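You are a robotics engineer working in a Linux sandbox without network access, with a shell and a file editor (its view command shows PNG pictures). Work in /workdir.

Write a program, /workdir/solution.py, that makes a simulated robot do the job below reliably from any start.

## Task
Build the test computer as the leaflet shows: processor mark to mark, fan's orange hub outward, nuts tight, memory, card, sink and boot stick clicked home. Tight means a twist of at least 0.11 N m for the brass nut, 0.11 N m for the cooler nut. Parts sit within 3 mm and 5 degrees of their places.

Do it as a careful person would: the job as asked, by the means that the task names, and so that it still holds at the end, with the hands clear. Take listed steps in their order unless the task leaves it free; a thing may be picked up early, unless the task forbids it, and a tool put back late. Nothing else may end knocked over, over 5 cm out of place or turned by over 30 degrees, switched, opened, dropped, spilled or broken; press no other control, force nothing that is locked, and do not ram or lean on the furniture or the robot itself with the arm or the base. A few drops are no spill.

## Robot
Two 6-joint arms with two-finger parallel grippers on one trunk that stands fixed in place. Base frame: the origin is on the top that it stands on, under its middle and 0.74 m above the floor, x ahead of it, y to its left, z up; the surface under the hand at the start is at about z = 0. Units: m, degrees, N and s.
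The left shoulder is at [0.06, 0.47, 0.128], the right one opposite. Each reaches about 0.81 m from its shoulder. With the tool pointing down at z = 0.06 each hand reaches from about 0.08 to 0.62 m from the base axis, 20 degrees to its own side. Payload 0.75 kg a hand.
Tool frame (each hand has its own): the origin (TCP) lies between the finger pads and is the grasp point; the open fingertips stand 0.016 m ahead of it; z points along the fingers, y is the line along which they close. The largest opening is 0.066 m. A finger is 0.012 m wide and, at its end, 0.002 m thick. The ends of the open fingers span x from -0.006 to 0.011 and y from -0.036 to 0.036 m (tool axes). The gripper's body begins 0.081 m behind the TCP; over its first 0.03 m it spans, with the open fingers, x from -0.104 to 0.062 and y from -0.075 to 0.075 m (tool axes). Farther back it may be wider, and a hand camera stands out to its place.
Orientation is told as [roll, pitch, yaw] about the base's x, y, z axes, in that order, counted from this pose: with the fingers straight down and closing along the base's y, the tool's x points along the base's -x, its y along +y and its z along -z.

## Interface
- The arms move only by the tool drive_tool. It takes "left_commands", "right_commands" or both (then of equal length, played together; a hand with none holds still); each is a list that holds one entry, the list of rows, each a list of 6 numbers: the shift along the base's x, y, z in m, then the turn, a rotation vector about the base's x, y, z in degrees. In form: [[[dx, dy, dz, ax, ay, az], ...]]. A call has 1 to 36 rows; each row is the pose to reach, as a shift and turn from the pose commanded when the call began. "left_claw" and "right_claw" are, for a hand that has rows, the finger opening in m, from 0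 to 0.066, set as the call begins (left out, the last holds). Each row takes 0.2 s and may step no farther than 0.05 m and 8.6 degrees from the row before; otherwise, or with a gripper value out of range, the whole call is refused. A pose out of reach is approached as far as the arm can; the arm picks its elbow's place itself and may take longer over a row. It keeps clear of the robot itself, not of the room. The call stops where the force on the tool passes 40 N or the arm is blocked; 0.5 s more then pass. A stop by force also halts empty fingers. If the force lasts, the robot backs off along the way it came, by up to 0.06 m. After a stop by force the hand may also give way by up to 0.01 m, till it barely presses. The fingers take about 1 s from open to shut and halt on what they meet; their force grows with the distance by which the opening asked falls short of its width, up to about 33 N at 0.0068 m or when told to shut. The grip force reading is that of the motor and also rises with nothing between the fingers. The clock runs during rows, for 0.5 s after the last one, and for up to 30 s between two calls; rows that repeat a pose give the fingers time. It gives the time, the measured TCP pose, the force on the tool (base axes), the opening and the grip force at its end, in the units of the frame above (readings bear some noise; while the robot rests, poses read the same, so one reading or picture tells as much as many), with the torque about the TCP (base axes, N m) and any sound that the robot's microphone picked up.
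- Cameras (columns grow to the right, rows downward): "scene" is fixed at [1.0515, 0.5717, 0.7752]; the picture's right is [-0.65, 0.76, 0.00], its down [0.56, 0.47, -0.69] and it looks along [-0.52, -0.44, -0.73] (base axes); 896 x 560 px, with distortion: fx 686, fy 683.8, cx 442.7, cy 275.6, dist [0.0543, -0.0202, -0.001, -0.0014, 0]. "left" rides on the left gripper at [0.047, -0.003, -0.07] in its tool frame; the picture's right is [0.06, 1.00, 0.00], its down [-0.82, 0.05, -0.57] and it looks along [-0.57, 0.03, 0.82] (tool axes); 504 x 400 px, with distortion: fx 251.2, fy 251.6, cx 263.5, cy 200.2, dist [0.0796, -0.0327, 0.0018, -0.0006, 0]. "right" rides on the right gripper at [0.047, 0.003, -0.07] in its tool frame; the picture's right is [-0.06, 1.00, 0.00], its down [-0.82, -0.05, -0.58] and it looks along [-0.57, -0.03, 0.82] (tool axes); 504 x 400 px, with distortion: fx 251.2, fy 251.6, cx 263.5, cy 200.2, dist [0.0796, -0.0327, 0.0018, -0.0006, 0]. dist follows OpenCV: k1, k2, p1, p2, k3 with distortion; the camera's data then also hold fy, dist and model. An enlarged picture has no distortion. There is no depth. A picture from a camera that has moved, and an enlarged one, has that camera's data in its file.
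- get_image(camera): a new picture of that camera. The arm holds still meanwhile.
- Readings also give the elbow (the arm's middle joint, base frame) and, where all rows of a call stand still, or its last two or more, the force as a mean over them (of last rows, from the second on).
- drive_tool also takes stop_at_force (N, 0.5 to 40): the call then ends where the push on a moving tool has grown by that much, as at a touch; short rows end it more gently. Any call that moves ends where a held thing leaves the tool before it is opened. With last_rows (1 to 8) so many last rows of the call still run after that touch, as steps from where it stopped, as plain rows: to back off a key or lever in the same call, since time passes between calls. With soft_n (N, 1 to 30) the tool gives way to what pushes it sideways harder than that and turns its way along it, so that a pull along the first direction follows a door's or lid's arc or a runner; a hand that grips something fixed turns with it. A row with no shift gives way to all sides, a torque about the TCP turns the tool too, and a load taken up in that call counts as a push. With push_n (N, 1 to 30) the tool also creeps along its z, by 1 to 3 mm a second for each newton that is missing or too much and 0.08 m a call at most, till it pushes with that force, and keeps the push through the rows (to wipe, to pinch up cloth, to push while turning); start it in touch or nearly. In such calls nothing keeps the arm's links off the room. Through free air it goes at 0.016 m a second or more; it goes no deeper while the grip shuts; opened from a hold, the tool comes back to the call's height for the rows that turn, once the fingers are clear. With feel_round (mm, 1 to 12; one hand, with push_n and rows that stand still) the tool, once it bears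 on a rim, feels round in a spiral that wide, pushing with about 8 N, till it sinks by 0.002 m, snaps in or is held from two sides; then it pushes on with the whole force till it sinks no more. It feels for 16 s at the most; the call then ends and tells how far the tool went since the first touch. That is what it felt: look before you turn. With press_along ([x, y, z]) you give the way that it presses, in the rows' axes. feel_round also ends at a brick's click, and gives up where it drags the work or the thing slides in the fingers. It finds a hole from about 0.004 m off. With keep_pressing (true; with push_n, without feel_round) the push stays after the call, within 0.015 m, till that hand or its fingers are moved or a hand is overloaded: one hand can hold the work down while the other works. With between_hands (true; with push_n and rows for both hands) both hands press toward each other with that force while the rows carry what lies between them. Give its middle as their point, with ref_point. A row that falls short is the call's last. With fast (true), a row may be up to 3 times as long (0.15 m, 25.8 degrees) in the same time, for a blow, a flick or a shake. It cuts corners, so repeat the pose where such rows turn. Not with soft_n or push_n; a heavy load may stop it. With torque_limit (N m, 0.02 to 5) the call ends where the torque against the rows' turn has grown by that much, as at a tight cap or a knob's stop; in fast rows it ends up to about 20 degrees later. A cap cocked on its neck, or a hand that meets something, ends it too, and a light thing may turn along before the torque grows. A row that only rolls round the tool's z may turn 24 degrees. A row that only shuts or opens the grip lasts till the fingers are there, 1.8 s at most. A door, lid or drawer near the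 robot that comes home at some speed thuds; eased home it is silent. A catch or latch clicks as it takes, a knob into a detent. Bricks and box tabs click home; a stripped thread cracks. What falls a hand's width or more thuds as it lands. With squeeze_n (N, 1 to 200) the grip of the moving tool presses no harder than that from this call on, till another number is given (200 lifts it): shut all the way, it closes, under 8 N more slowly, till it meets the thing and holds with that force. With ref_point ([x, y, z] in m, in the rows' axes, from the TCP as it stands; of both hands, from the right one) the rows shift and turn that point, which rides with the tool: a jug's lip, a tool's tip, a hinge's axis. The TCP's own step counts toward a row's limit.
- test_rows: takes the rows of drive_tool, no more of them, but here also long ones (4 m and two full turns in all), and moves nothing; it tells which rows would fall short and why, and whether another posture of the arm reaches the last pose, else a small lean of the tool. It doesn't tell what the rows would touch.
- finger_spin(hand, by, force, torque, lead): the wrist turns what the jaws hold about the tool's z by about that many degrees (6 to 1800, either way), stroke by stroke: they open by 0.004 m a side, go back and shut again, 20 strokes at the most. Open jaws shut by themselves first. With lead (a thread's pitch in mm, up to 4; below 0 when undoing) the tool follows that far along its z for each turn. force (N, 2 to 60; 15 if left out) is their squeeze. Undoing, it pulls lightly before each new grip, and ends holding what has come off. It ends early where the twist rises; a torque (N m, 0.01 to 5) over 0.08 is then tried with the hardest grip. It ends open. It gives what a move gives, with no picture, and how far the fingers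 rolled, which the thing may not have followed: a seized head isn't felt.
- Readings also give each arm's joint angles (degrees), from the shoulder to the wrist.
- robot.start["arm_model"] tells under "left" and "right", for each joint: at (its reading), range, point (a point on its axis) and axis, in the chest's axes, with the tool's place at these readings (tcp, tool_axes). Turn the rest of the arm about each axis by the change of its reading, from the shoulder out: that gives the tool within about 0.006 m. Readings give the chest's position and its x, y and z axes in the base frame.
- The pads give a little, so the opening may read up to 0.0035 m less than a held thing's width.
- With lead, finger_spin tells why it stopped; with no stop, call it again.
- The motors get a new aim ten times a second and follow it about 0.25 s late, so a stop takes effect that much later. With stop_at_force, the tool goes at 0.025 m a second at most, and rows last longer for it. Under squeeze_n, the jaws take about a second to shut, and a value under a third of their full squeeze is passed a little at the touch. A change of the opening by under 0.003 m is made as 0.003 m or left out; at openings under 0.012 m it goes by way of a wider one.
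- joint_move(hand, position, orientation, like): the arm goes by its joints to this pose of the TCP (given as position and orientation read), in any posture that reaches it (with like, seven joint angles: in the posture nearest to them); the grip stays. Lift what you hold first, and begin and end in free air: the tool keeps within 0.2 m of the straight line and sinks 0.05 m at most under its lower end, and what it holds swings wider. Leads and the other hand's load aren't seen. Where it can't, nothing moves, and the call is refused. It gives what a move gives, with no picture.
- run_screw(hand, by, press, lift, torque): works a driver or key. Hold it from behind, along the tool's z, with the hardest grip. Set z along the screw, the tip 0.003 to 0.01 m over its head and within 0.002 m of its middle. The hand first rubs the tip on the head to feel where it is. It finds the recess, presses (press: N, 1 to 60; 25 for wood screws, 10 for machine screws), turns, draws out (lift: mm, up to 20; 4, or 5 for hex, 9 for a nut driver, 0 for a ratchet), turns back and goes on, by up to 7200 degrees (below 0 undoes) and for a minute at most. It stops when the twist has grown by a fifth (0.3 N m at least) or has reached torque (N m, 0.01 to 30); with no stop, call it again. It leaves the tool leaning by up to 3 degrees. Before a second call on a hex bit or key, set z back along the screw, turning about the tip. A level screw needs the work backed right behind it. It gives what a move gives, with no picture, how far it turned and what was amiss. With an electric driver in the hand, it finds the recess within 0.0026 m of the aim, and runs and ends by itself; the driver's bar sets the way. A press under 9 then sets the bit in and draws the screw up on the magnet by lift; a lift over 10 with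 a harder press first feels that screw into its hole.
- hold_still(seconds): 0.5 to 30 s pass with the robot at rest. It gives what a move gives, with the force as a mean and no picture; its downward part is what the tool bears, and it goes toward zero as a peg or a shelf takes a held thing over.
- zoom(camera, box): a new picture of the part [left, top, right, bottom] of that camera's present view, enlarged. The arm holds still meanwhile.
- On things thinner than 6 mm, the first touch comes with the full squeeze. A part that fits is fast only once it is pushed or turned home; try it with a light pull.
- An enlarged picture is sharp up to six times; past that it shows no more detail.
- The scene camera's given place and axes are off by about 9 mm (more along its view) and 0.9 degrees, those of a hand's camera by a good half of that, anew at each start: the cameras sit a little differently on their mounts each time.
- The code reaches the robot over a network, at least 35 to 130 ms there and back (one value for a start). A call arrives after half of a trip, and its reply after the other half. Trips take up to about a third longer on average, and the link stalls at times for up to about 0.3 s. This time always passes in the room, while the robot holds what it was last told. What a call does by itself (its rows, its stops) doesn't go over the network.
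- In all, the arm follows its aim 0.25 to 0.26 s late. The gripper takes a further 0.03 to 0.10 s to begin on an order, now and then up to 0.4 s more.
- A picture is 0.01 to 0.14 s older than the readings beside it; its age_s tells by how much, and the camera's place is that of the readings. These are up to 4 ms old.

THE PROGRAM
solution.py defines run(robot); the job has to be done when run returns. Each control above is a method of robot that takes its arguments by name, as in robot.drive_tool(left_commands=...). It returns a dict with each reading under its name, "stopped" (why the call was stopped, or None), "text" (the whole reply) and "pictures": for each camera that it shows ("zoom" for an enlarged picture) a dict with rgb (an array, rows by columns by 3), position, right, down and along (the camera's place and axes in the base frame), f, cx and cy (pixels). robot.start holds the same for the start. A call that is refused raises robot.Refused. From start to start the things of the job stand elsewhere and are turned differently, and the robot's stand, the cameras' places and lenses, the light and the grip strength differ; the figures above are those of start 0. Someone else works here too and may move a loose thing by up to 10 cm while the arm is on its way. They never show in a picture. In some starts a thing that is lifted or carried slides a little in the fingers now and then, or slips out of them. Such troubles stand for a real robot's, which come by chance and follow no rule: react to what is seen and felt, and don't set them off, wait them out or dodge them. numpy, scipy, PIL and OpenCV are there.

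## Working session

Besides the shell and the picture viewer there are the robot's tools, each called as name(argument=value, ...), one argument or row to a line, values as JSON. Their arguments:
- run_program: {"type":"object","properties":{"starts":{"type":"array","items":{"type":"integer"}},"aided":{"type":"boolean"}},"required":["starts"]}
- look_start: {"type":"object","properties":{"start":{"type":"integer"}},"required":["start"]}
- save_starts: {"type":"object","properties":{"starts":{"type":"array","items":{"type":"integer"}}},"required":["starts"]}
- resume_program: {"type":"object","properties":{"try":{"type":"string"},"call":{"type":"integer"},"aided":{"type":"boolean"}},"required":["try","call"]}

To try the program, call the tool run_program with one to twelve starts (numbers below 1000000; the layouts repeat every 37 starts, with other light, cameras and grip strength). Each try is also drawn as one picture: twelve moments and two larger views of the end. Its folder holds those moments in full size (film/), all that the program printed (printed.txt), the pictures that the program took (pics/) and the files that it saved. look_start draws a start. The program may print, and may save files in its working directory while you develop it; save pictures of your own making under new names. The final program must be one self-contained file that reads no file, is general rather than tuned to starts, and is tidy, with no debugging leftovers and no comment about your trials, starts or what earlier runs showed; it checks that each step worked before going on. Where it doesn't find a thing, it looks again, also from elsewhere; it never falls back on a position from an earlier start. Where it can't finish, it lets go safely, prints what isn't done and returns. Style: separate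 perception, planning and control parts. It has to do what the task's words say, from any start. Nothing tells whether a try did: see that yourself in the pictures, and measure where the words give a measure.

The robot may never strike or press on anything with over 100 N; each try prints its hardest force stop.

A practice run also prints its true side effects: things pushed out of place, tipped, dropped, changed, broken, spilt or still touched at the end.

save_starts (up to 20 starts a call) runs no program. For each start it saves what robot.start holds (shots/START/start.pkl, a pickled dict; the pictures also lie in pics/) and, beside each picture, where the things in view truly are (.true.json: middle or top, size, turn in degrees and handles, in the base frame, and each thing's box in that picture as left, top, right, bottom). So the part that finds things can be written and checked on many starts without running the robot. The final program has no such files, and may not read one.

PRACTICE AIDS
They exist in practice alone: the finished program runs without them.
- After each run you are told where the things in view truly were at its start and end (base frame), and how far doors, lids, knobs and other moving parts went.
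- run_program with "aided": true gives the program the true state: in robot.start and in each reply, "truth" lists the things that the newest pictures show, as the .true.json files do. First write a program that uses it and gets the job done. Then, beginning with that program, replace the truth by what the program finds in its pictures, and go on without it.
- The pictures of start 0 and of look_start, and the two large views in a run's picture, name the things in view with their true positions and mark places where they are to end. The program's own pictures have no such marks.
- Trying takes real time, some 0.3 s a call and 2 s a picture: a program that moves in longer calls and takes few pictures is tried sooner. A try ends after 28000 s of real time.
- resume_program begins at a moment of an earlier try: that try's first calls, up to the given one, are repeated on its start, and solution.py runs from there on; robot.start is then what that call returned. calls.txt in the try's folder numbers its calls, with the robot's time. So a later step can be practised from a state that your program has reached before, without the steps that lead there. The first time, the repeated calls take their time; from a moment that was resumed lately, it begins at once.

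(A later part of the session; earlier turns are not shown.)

```bash
cd /workdir; sed -n 375,395p src/c_vision.py; grep -n "DEBUG" src/*.py | head -50; cat src/j_job.py
```

```text
        centre = carry(place, (shape.low + shape.high) / 2)
        return fit(sight.view, tracer(sight.view, [(shape, place)], sight.bodies), centre, doubt + spread(0.7, 0.3), effort)

    for doubt, effort in ((prior, 2), (prior / 4, 1)):
        for sight in sights:
            found = fit_in(sight, doubt, effort)
            if found.count >= 25 and found.support > 0.35:
                place = found.change @ place
                doubt = np.linalg.inv(np.linalg.inv(doubt) + np.linalg.solve(np.eye(6) + found.information @ spread(1, 1.5),
                                                                             found.information))
    fits = [fit_in(sight, spread(0.3, 0.3), 1) for sight in sights]
    note("all", dd(at(), place), [(round(found.support, 2), found.count) for found in fits]) if DEBUG else None
    weights = np.sqrt([found.count for found in fits]) + 1e-6
    colours = [sight.score(shape, place[:3, :3], place[None, :3, 3])[0] for sight in sights]
    return Sighting(place, doubt, np.average([found.support for found in fits], weights=weights),
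                    np.average(colours, weights=weights), sum(found.count >= 25 and found.support > 0.42 for found in fits))


def likeness(tones, expected, light, hue):
    """The log-likelihood of tones where others are expected, with some scatter in lightness and in hue. Shadows darken."""
    miss = tones - expected
src/c_vision.py:386:    note("all", dd(at(), place), [(round(found.support, 2), found.count) for found in fits]) if DEBUG else None
# ======================================================================================
# The job, step by step as the leaflet shows it
# ======================================================================================

ATTEMPTS, PATIENCE = 8, 1000
NEARBY, STANDING, ANYWHERE = (0.17, True), (2.0, False), (2.0, True)


@dataclass(eq=False)
class Step:
    """A seat and the parts of which any one may go into it."""
    title: str
    parts: list
    seat: Seat


def leaflet_steps(world):
    frame, board = world.frame, world.board
    return ([Step("main board", [board], Seat(frame, at(0, -42, 25.6)))]
            + [Step("brass nut on the board", world.brass_nuts, Seat(frame, at(*spot, 25.6))) for spot in BOARD_STUDS]
            + [Step("coin cell", [world.coin], Seat(board, at(83, -5, 1.7))),
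               Step("chipset sink", [world.sink], Seat(board, at(79, 45, 1.5))),
               Step("processor", [world.processor], Seat(board, at(20, 0, 2.75))),
               Step("contact frame", [world.contact_frame], Seat(board, at(20, 0, 0))),
               Step("tower cooler", [world.cooler], Seat(board, at(20, 0, 7.4)))]
            + [Step("cooler nut", world.cooler_nuts, Seat(board, at(*spot, 18.4))) for spot in COOLER_STUDS]
            + [Step("fan", [world.fan], Seat(world.cooler, at(0, -33, 27)))]
            + [Step("memory stick", [stick], Seat(board, at(*MEMORY_SLOTS[slot], 2.7))) for stick, slot in zip(world.memory, (2, 0))]
            + [Step("video card", [world.card], Seat(board, at(-80, 20, 2.8))),
               Step("brass nut on the post", world.brass_nuts, Seat(frame, at(*POST, 139.6))),
               Step("boot stick", [world.boot_stick], Seat(board, at(83, -45.5, 3.7)))]
            + [Step("slim drive", [drive], Seat(frame, at(*bay, 16.3))) for drive, bay in zip(world.drives, BAYS)])


class Job:
    def __init__(self, robot, start):
        self.robot, self.world = robot, World(start)
        self.eyes = Eyes(robot, self.world, start)
        self.skills = Skills(robot, self.world, self.eyes)
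        self.steps = leaflet_steps(self.world)
        self.estimate = self.world.estimate
        self.seated, self.done, self.oriented, self.pressed = {}, [], set(), []

    def calibrate(self):
        """Find the trays from the scene camera, then learn each arm's errors from its own camera's views of them."""
        world, eyes, skills = self.world, self.eyes, self.skills
        views = (eyes.view("scene") if attempt else eyes.plain["scene"] for attempt in range(4))
        if not any(eyes.measure(view, world.table, eyes.fixtures(), effort=4 + 6 * attempt) for attempt, view in enumerate(views)):
            raise Trouble("the trays aren't seen")
        for arm in world.arms.values():
            eyes.measure_fingers(eyes.plain[arm.name], arm, 2)
        for arm in world.arms.values():
            skills.rest(arm)
        for corners in BENCH_HALVES[:2]:
            eyes.measure(eyes.view("scene", corners), world.table, eyes.fixtures())
        for part in world.parts:
            if part.kind.size > 0.05:
                part.known = eyes.inspect("scene", part, None, World.RESTING, least=0.52)[1]
        for arm in world.arms.values():
            for x, y, distance in ((0.05, 0.33, 0.3), (0.08, 0.2, 0.24)):
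                point = np.array([x, y * arm.side, 0])
                if skills.look_at(point, distance, arms=[arm]):
                    view = eyes.view(arm.name)
                    eyes.measure_fingers(view, arm)
                    eyes.measure(view, world.table, eyes.fixtures(), effort=3)
                    eyes.spot(arm.name, view, [part for part in world.unknown if part.kind.stands], point, 0.25)

    def survey(self):
        """Find the parts that aren't in their holders, and pull the frame within easy reach."""
        world, skills = self.world, self.skills
        self.calibrate()
        for part in world.unknown:
            try:
                part.known or skills.search(part, [STANDING] if part.kind.stands else [NEARBY, ANYWHERE])
            except Missing as missing:
                print(missing)
        note("SURVEY", [(part.name, dd(at(), part.pose)) for part in world.parts if part.moved or not part.known])
        drag = plan_drag(world)
        try:
            if drag:
                skills.drag_frame(*drag)
        except Trouble as trouble:
            print(trouble)
            skills.withdraw()
            self.eyes.find_frame()

    def lose(self, part):
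        """Forget where a part is, but for a hint at where to look first."""
        part.haunts.append(part.pose)
        self.estimate.attach(part, self.world.table, part.pose, ASTRAY)
        self.seated.pop(part, None)
        self.oriented.discard(part)
        part.known = False

    def choose(self, step):
        """Of the parts that fit a seat, the one that is easiest to take."""
        def cost(part):
            try:
                return plan_pick(self.world, part).cost + 20 * (1 - part.pose[2, 2]) if part.known else 1000
            except Trouble:
                return 500

        spare = [part for part in step.parts if part not in self.seated]
        return spare[0] if len(spare) == 1 else min(spare, key=cost)

    def orient(self, part):
        if len(part.kind.twins) > 1 and part not in self.oriented:
            self.skills.orient(part)
            self.oriented.add(part)

    def clear_away(self, blocker, part):
        """Move something that keeps the hand from a part."""
        skills = self.skills
        try:
            skills.take(blocker, plan_pick(self.world, blocker))
            skills.put_aside(blocker, part)
        except Trouble:
            skills.withdraw()
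            if skills.holds(blocker):
                skills.put_aside(blocker)
            else:
                self.lose(blocker)
                skills.search(blocker, [NEARBY, ANYWHERE])
            raise

    def advance(self, part, seat):
        """Get a part one leg nearer to its seat. Tells the stance for setting it in once a hand holds it right for that."""
        world, skills = self.world, self.skills
        if not world.holder(part) and lies_flat(part):
            shove = part.kind is not CARD and plan_shove(world, part)
            if shove:
                note("SHOVE", shove[0].cost, shove[1] / MM)
                skills.shove(part, *shove)
                return None
            skills.raise_flat(part)
        try:
            route = plan_route(world, part, seat)
        except NoRoute:
            if world.holder(part):
                skills.put_aside(part)
                raise
            blocker = blocker_of(world, part)
            if blocker:
                self.clear_away(blocker, part)
            else:
                skills.take(part, plan_pick(world, part))
            return None
        note("ROUTE", part.name, [(s.arm.name[0], round(s.cost), round(np.degrees(np.arccos(-s.tool[2, 2]))) if s.place is not None else 0) for s in route.stances], route.in_air)
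        stances = route.stances
        if not world.holder(part):
            skills.take(part, stances[0])
            if skills.has_slid(part, stances[0].grasp):
                return None
        if len(stances) == 2:
            return stances[1]
        if not route.in_air:
            skills.park(part, stances[1])
            return None
        skills.pass_over(part, stances[1], stances[2])
        return stances[3] if len(stances) == 4 and not skills.has_slid(part, stances[3].grasp) else None

    def bring(self, part, seat):
        """Carry a part to its seat, by way of the other hand or of a place to stand if need be. Tells the last stance."""
        for _ in range(10):
            self.orient(part)
            try:
                stance = self.advance(part, seat)
                if stance:
                    return stance
            except NoRoom:
                if self.world.holder(part):
                    raise
                note("COAX", part.name)
                self.skills.shove(part, *plan_coax(self.world, part), press=5)
        raise Trouble(f"the {part.name} doesn't get nearer to its place")

    def nearest_seat(self, part, seat):
        """Of the ways in which a part may sit in a seat, the one nearest to how it lies."""
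        turn = max(part.kind.alike, key=lambda turn: np.trace(inverse(seat.pose @ turn) @ part.pose))
        return Seat(seat.base, seat.local @ turn)

    def lies_in(self, part, seat):
        """Whether a part lies in its seat, though perhaps not yet home. A memory stick may lean in its slot."""
        kind, (move, turn) = part.kind, difference(self.nearest_seat(part, seat).pose, part.pose)
        turn = turn * ((1, 1, 0) if kind.screws else (0.3, 1, 1) if kind is MEMORY else 0.4 if kind is COIN else 1)
        return (np.linalg.norm(move[:2]) < (2.8 if kind is MEMORY else 2) * MM and np.linalg.norm(turn) < 4 * DEG
                and move[2] < 0.4 * (kind.mouth + 1.5 * kind.snug) * MM)

    def place(self, part, seat):
        """Put a part into its seat and click it home if it is of that kind."""
        world, skills, kind = self.world, self.skills, part.kind
        height = kind.snug * MM
        self.orient(part)
        if not world.holder(part) and self.lies_in(part, seat):
            seat, clicked, sits = self.nearest_seat(part, seat), False, True
            height = np.clip(skills.offset(part, seat)[2] + MM, 0, height) if kind.screws else height
            local = inverse(seat.base.pose) @ part.pose if kind is MEMORY else raised(height)(seat.local)
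            self.estimate.attach(part, seat.base, local, LET_GO)
        else:
            stance = self.bring(part, seat)
            seat = Seat(seat.base, inverse(seat.base.pose) @ stance.place)
            clicked = skills.set_in(part, seat, stance)
            sits = clicked or skills.review(stance.arm.name, part, seat, height)
        near = np.linalg.norm(skills.offset(part, seat)) < height + 4 * MM
        if not clicked and not kind.screws and (sits == kind.clicks or kind is MEMORY) and near:
            stance = plan_press(world, part)
            clicked = skills.press(part, seat, stance, 56 if kind.clicks else 8)
            sits = clicked or skills.review(stance.arm.name, part, seat, height)
            self.pressed.append(part)
        silent = kind.clicks and self.pressed.count(part) > 1 and clearance(part, seat) < 0.5 * height + 0.5 * MM
        if not sits or kind.clicks and not clicked and (not silent or lean_of(part, seat).any()):
            raise Trouble(f"the {part.name} isn't home")
        skills.note_seated(part, seat, height * kind.screws)
        if kind is FAN:
            skills.orient(part)
            if not self.lies_in(part, seat):
                raise Trouble("the fan's orange hub doesn't face outward")
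        self.seated[part] = seat
        self.forget_tries()

    def forget_tries(self):
        for arm in self.world.arms.values():
            arm.tried.clear()

    def tighten(self, nut):
        """Turn a nut until it is felt to be tight and seen to be down. One that sinks too low is upside down."""
        skills = self.skills
        for attempt in range(4):
            seat = self.seated[nut]
            stance, angle = plan_stroke(self.world, nut, seat)
            note("STROKE", stance.arm.name, angle / DEG, np.degrees(np.arccos(-stance.tool[2, 2])))
            twist = skills.screw(nut, seat, stance, angle)
            skills.review(stance.arm.name, nut, seat, 0)
            offset = skills.offset(nut, seat)
            if np.linalg.norm(offset[:2]) > 3 * MM or offset[2] > nut.kind.mouth * MM - MM:
                raise Missing(f"the {nut.name} isn't on its stud")
            if offset[2] < -2 * MM and twist < TIGHT_TWIST / 2:
                self.estimate.attach(nut, seat.base, nut.local @ NUT_FLIP, LET_GO)
                self.place(nut, self.seated.pop(nut))
                continue
            down = offset[2] < (1.4 if twist > TIGHT_TWIST else 1.0) * MM
            skills.note_seated(nut, seat, 0 if down else offset[2])
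            if down and twist > TIGHT_TWIST / (1 + attempt):
                print(f"The {nut.name} is down, and the fingers slip on it at a twist of about {twist:.2f} N m.")
                return
        raise Trouble(f"the {nut.name} doesn't come tight")

    def carry_out(self, step):
        """Do one step, and try again from how things then stand whenever it goes wrong."""
        self.forget_tries()
        part, deadline = self.choose(step), self.skills.clock + PATIENCE
        for _ in range(ATTEMPTS):
            if self.skills.clock > deadline:
                break
            try:
                if not part.known:
                    self.skills.search(part, [NEARBY, ANYWHERE] if part.haunts else [STANDING, ANYWHERE])
                if part not in self.seated:
                    self.place(part, step.seat)
                if part.kind.screws:
                    self.tighten(part)
                self.done.append(step)
                return
            except Exception as trouble:
                print(f"{step.title}: {trouble}")
                note("TROUBLE", repr(trouble), "" if isinstance(trouble, Trouble) else __import__("traceback").format_exc())
                self.skills.withdraw()
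                if not self.skills.holds(part) and (part not in self.seated or isinstance(trouble, Missing)):
                    self.lose(part)
                    self.eyes.find_frame()
        raise Trouble(f"giving up on the {step.title}")

    def finish(self):
        """Put down what is still held, take the hands away and tell what isn't done."""
        for arm in self.world.arms.values():
            try:
                for part in filter(self.skills.holds, self.world.family(arm.tool)):
                    self.skills.put_aside(part)
                self.skills.rest(arm)
            except Exception as trouble:
                print(trouble)
        left = [step.title for step in self.steps if step not in self.done]
        print("Not done: " + ", ".join(left) if left else "The test computer is built.")

    def run(self):
        try:
            self.survey()
            for step in self.steps:
                self.carry_out(step)
        except Exception as trouble:
            print(trouble)
        finally:
            self.finish()


def run(robot):
    Job(robot, first_look(robot)).run()
```

```bash
cd /workdir; nproc; uptime; ls -d runs/* 2>/dev/null | tail -3; ls | head -50
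```

```text
2
 03:15:20 up 1 day, 50 min,  0 users,  load average: 0.02, 0.02, 0.00
runs/027_start1045
runs/027_start1046
runs/027_start1047
bak
data
dev
lg
pics
py
runs
shots
solution.py
src
start0
```

```bash
cd /workdir; for b in 027 026 023 025 024; do for d in runs/${b}_start*; do f=$(ls -tr $d/pics | head -1); l=$(ls -t $d/pics | head -1); echo "$d n=$(ls $d/pics | wc -l) first=$(stat -c %y $d/pics/$f | cut -c9-19) last=$(stat -c %y $d/pics/$l | cut -c9-19) calls=$(wc -l < $d/calls.txt) $(tail -1 $d/calls.txt | cut -c1-60)"; done; done; df -h /workdir | tail -1; free -m
```

```text
runs/027_start1036 n=298 first=01 00:00:00 last=01 00:00:00 calls=539 539 895.4 s drive_tool
runs/027_start1037 n=62 first=01 00:00:00 last=01 00:00:00 calls=42 42 110.6 s drive_tool
runs/027_start1038 n=514 first=01 00:00:00 last=01 00:00:00 calls=1180 1180 1715.5 s drive_tool
runs/027_start1039 n=548 first=01 00:00:00 last=01 00:00:00 calls=1272 1272 1922.1 s drive_tool
runs/027_start1040 n=432 first=01 00:00:00 last=01 00:00:00 calls=909 909 1587.1 s drive_tool
runs/027_start1041 n=578 first=01 00:00:00 last=01 00:00:00 calls=1377 1377 2032.9 s drive_tool
runs/027_start1042 n=244 first=01 00:00:00 last=01 00:00:00 calls=411 411 766.7 s drive_tool
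runs/027_start1043 n=518 first=01 00:00:00 last=01 00:00:00 calls=1218 1218 1936.3 s drive_tool
runs/027_start1044 n=532 first=01 00:00:00 last=01 00:00:00 calls=1192 1192 1867.7 s drive_tool
runs/027_start1045 n=256 first=01 00:00:00 last=01 00:00:00 calls=419 419 842.5 s drive_tool
runs/027_start1046 n=202 first=01 00:00:00 last=01 00:00:00 calls=245 245 467.4 s drive_tool
runs/027_start1047 n=202 first=01 00:00:00 last=01 00:00:00 calls=247 247 468.7 s drive_tool
runs/026_start1001 n=720 first=01 00:00:00 last=01 00:00:00 calls=1279 1279 2403.5 s drive_tool
runs/026_start1003 n=634 first=01 00:00:00 last=01 00:00:00 calls=1330 1330 2400.7 s joint_move
runs/026_start1005 n=568 first=01 00:00:00 last=01 00:00:00 calls=1348 1348 2098.8 s drive_tool
runs/026_start1006 n=732 first=01 00:00:00 last=01 00:00:00 calls=1415 1415 2341.9 s drive_tool
runs/026_start1009 n=528 first=01 00:00:00 last=01 00:00:00 calls=1301 1301 1953.1 s drive_tool
runs/026_start1010 n=510 first=01 00:00:00 last=01 00:00:00 calls=1179 1179 1863.4 s drive_tool
runs/026_start1012 n=698 first=01 00:00:00 last=01 00:00:00 calls=1434 1434 2400.2 s joint_move
runs/026_start1014 n=740 first=01 00:00:00 last=01 00:00:00 calls=1404 1404 2382.1 s drive_tool
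runs/026_start1015 n=510 first=01 00:00:00 last=01 00:00:00 calls=1206 1206 1909.2 s drive_tool
runs/026_start1017 n=554 first=01 00:00:00 last=01 00:00:00 calls=1259 1259 2022.8 s drive_tool
runs/026_start1035 n=550 first=01 00:00:00 last=01 00:00:00 calls=1398 1398 2401.8 s drive_tool
runs/026_start999 n=696 first=01 00:00:00 last=01 00:00:00 calls=1518 1518 2400.6 s joint_move
runs/023_start32 n=536 first=01 00:00:00 last=01 00:00:00 calls=1258 1258 1978.1 s drive_tool
runs/023_start33 n=646 first=01 00:00:00 last=01 00:00:00 calls=1308 1308 2018.9 s drive_tool
runs/023_start34 n=532 first=01 00:00:00 last=01 00:00:00 calls=1245 1245 1949.1 s drive_tool
runs/023_start35 n=534 first=01 00:00:00 last=01 00:00:00 calls=1234 1234 1913.3 s drive_tool
runs/023_start75 n=640 first=01 00:00:00 last=01 00:00:00 calls=1177 1177 2804.5 s drive_tool
runs/023_start77 n=570 first=01 00:00:00 last=01 00:00:00 calls=1253 1253 2017.0 s drive_tool
runs/023_start79 n=526 first=01 00:00:00 last=01 00:00:00 calls=1257 1257 1954.0 s drive_tool
runs/023_start82 n=618 first=01 00:00:00 last=01 00:00:00 calls=1290 1290 2397.7 s drive_tool
runs/023_start83 n=528 first=01 00:00:00 last=01 00:00:00 calls=1284 1284 1920.4 s drive_tool
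runs/023_start86 n=506 first=01 00:00:00 last=01 00:00:00 calls=1249 1249 1894.1 s drive_tool
runs/023_start91 n=534 first=01 00:00:00 last=01 00:00:00 calls=1246 1246 1900.6 s drive_tool
runs/023_start93 n=662 first=01 00:00:00 last=01 00:00:00 calls=1367 1367 2802.4 s drive_tool
runs/025_start163 n=100 first=01 00:00:00 last=01 00:00:00 calls=98 98 139.2 s zoom
runs/025_start78 n=134 first=01 00:00:00 last=01 00:00:00 calls=152 152 382.8 s zoom
runs/025_start81 n=156 first=01 00:00:00 last=01 00:00:00 calls=167 167 377.5 s zoom
runs/025_start84 n=228 first=01 00:00:00 last=01 00:00:00 calls=311 311 654.9 s drive_tool
runs/024_start109 n=140 first=01 00:00:00 last=01 00:00:00 calls=188 188 365.8 s drive_tool
runs/024_start112 n=112 first=01 00:00:00 last=01 00:00:00 calls=160 160 290.6 s drive_tool
runs/024_start130 n=112 first=01 00:00:00 last=01 00:00:00 calls=175 175 345.2 s drive_tool
runs/024_start146 n=138 first=01 00:00:00 last=01 00:00:00 calls=188 188 392.3 s drive_tool
/dev/vda        252G   22G   60G  27% /
               total        used        free      shared  buff/cache   available
Mem:            3984         430        3372          13         472        3553
Swap:              0           0           0
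```

```bash
cd /workdir; grep -n "time\.\(time\|monotonic\|perf\)" -r dev/*.py src/*.py | head; cat dev/build.py; tail -5 runs/027_start1041/printed.txt; ls -la --time-style=full-iso runs/027_start1041 runs/027_start1037 runs/027_start1038 | head -50
```

```text
dev/feas.py:11:    w=World(start(0)); w.stand.local=at(-fx,-fy); w.frame.local=at(sx,sy); out=[]; t=time.time(); total=0
dev/feas.py:15:            t1=time.time()
dev/feas.py:23:            out.append(o+(f'({time.time()-t1:.0f}s)' if time.time()-t1>4 else ''))
dev/feas.py:25:    print(f'{fx} {fy} {sx} {sy} total {total:.0f} {time.time()-t:.0f}s:',' '.join(out),flush=True)
dev/sc1.py:3:    t=time.time(); s=plan_scoop(w,p,p.pose)
dev/sc1.py:4:    if s is None: return None,time.time()-t
dev/sc1.py:6:    return (s.arm.name[0],round(s.cost,1),'slope',round(np.degrees(np.arcsin(-s.tools[0][2,2]))),s.tools[0][:2,2].round(1).tolist(),'tip',(carry(g,TIP.mean(0))/MM).round().tolist()),round(time.time()-t,1)
dev/sc3.py:6:    w.estimate.attach(p,arm.tool,inverse(s.tools[-1])@s.after,spread(1,1)); t=time.time()
dev/sc3.py:10:    return r,round(time.time()-t,1)
dev/sc5.py:3:J,w=world_of('sink93'); t=time.time(); b=blocker_of(w,w.sink); print(b.name,time.time()-t)
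"""build.py: writes the final solution.py; with --dev CAP the same code with its notes and a recorder"""
import ast,glob,re,sys,builtins
HEAD='''"""Builds the test computer as the leaflet shows it.

Perception fits solid models of the kit to the edges in the cameras' pictures, and a Kalman filter keeps the places of the
things together with the errors of the arms and cameras. Planning chooses grasps, hand-overs and free ways among those
models. Control moves the soft arms, feels the parts into their seats, and checks each step by sight, force or sound.
"""

'''
text=HEAD+'\n\n'.join(open(f).read().rstrip('\n')+'\n' for f in sorted(glob.glob('/workdir/src/*.py')))
def is_note(e): return isinstance(e,ast.Call) and getattr(e.func,'id','')=='note' or isinstance(e,ast.IfExp) and is_note(e.body)
def strip(text):
    drop={n for s in ast.walk(ast.parse(text)) if isinstance(s,ast.Expr) and is_note(s.value) for n in range(s.lineno,s.end_lineno+1)}
    return ''.join(l for n,l in enumerate(text.splitlines(True),1) if n not in drop)
def lint(text):
    tree=ast.parse(text); loads={n.id for n in ast.walk(tree) if isinstance(n,ast.Name) and isinstance(n.ctx,ast.Load)}
    attrs={n.attr for n in ast.walk(tree) if isinstance(n,ast.Attribute) and isinstance(n.ctx,ast.Load)}
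    known=set(dir(builtins))
    for n in ast.walk(tree):
        if isinstance(n,ast.Name) and not isinstance(n.ctx,ast.Load): known.add(n.id)
        if isinstance(n,(ast.FunctionDef,ast.ClassDef)):
            known.add(n.name)
            if n.name not in loads|attrs and not n.name.startswith('__') and n.name!='run': print('unused def',n.name)
        if isinstance(n,ast.arg): known.add(n.arg)
        if isinstance(n,ast.alias):
            known.add(n.asname or n.name)
            if (n.asname or n.name) not in loads: print('unused import',n.name)
        if isinstance(n,ast.ExceptHandler) and n.name:
            known.add(n.name)
            if not any(isinstance(m,ast.Name) and m.id==n.name for m in ast.walk(n)): print('unused except',n.lineno)
        if isinstance(n,ast.Attribute) and isinstance(n.ctx,ast.Store) and n.attr not in attrs: print('unused attr',n.attr,n.lineno)
        if isinstance(n,ast.FunctionDef):
            used={m.id for m in ast.walk(n) if isinstance(m,ast.Name) and isinstance(m.ctx,ast.Load)}
            names={m.id for m in ast.walk(n) if isinstance(m,ast.Name) and isinstance(m.ctx,ast.Store)}|{a.arg for a in n.args.args}
            for x in names-used-{'_','self'}: print('unused local',n.name,x)
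    for s in tree.body:
        if isinstance(s,ast.Assign):
            for m in ast.walk(s):
                if isinstance(m,ast.Name) and isinstance(m.ctx,ast.Store) and m.id not in loads and m.id!='_': print('unused global',m.id)
    print('undefined',loads-known,'| lines',text.count('\n'),'| longest',max(map(len,text.splitlines())))
if '--dev' in sys.argv:
    dev=open('/workdir/dev/src.py').read(); tree=ast.parse(dev)
    want={'draw','log','note','TimeUp','Rec','label','dump','dd'}
    text=text[:text.index('def run(robot):')]+'import os,sys,pickle\nnp.set_printoptions(precision=2,suppress=True,linewidth=190)\nNOTED=[]; EYES=[None]; OUT=[sys.stdout]; REC=[None]\n'
    text+='\n'.join(ast.get_source_segment(dev,s) for s in tree.body if getattr(s,'name','') in want)
    text+=f'''
def run(robot):
    robot=Rec(robot); robot.cap={sys.argv[-1]}
    J=Job(robot,first_look(robot)); label(J.world,J.eyes); robot.snap=lambda:dump(J.world,J.skills.hands,None)
    real=J.carry_out
    def carry_out(step): log('=====',J.steps.index(step),step.title); real(step)
    J.carry_out=carry_out
    try: J.run(); log('===== end')
    except TimeUp: log('TIME UP'); print('time up; not done',[i for i,s in enumerate(J.steps) if s not in J.done])
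'''
    compile(text,'solution.py','exec'); open('/workdir/solution.py','w').write(text)
else:
    text=strip(text); lint(text); open(sys.argv[1] if sys.argv[1:] else '/workdir/solution.py','w').write(text)
The brass nut is down, and the fingers slip on it at a twist of about 0.10 N m.
The cooler nut is down, and the fingers slip on it at a twist of about 0.10 N m.
The cooler nut is down, and the fingers slip on it at a twist of about 0.13 N m.
The brass nut is down, and the fingers slip on it at a twist of about 0.18 N m.
The test computer is built.
runs/027_start1037:
total 14568
drwxr-xr-x   5 agent agent     4096 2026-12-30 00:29:10.533194655 +0000 .
drwxr-xr-x 171 agent agent     4096 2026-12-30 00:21:50.817214402 +0000 ..
-rw-r--r--   1 agent agent      717 1970-01-01 00:00:00.000000000 +0000 calls.txt
drwxr-xr-x   2 agent agent     4096 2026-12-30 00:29:10.497194657 +0000 film
-rw-r--r--   1 agent agent  1544236 1970-01-01 00:00:00.000000000 +0000 film.png
-rw-r--r--   1 agent agent 13130579 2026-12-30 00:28:51.425195513 +0000 log.pkl
-rw-r--r--   1 agent agent     5311 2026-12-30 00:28:51.429195513 +0000 log.txt
drwxr-xr-x   2 agent agent     4096 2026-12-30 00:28:19.461196949 +0000 ov
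drwxr-xr-x   2 agent agent     4096 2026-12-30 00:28:19.074965280 +0000 pics
-rw-r--r--   1 agent agent      290 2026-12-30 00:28:51.429195513 +0000 printed.txt
-rw-r--r--   1 agent agent   197620 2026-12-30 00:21:05.983004455 +0000 solution.py

runs/027_start1038:
total 102348
drwxr-xr-x   5 agent agent      4096 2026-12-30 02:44:23.848830295 +0000 .
drwxr-xr-x 171 agent agent      4096 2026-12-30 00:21:50.817214402 +0000 ..
-rw-r--r--   1 agent agent     26164 1970-01-01 00:00:00.000000000 +0000 calls.txt
drwxr-xr-x   2 agent agent      4096 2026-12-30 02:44:23.704830302 +0000 film
-rw-r--r--   1 agent agent   1663925 1970-01-01 00:00:00.000000000 +0000 film.png
-rw-r--r--   1 agent agent 102760318 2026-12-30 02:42:14.050934792 +0000 log.pkl
-rw-r--r--   1 agent agent     85116 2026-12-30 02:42:14.056836124 +0000 log.txt
drwxr-xr-x   2 agent agent     12288 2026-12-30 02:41:58.572836819 +0000 ov
drwxr-xr-x   2 agent agent     20480 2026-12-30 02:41:57.882676029 +0000 pics
-rw-r--r--   1 agent agent       430 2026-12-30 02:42:14.056836124 +0000 printed.txt
-rw-r--r--   1 agent agent    197620 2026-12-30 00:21:50.672974636 +0000 solution.py

runs/027_start1041:
total 112784
drwxr-xr-x   5 agent agent      4096 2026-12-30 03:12:33.448754417 +0000 .
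drwxr-xr-x 171 agent agent      4096 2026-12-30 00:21:50.817214402 +0000 ..
-rw-r--r--   1 agent agent     30883 1970-01-01 00:00:00.000000000 +0000 calls.txt
drwxr-xr-x   2 agent agent      4096 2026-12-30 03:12:33.284754425 +0000 film
-rw-r--r--   1 agent agent   1658838 1970-01-01 00:00:00.000000000 +0000 film.png
-rw-r--r--   1 agent agent 113430836 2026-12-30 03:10:28.439730598 +0000 log.pkl
-rw-r--r--   1 agent agent     94548 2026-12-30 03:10:28.440760031 +0000 log.txt
drwxr-xr-x   2 agent agent     20480 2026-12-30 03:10:05.764761050 +0000 ov
drwxr-xr-x   2 agent agent     20480 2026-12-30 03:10:04.912500099 +0000 pics
-rw-r--r--   1 agent agent       430 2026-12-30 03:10:28.440760031 +0000 printed.txt
-rw-r--r--   1 agent agent    197620 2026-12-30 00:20:22.020677627 +0000 solution.py
```

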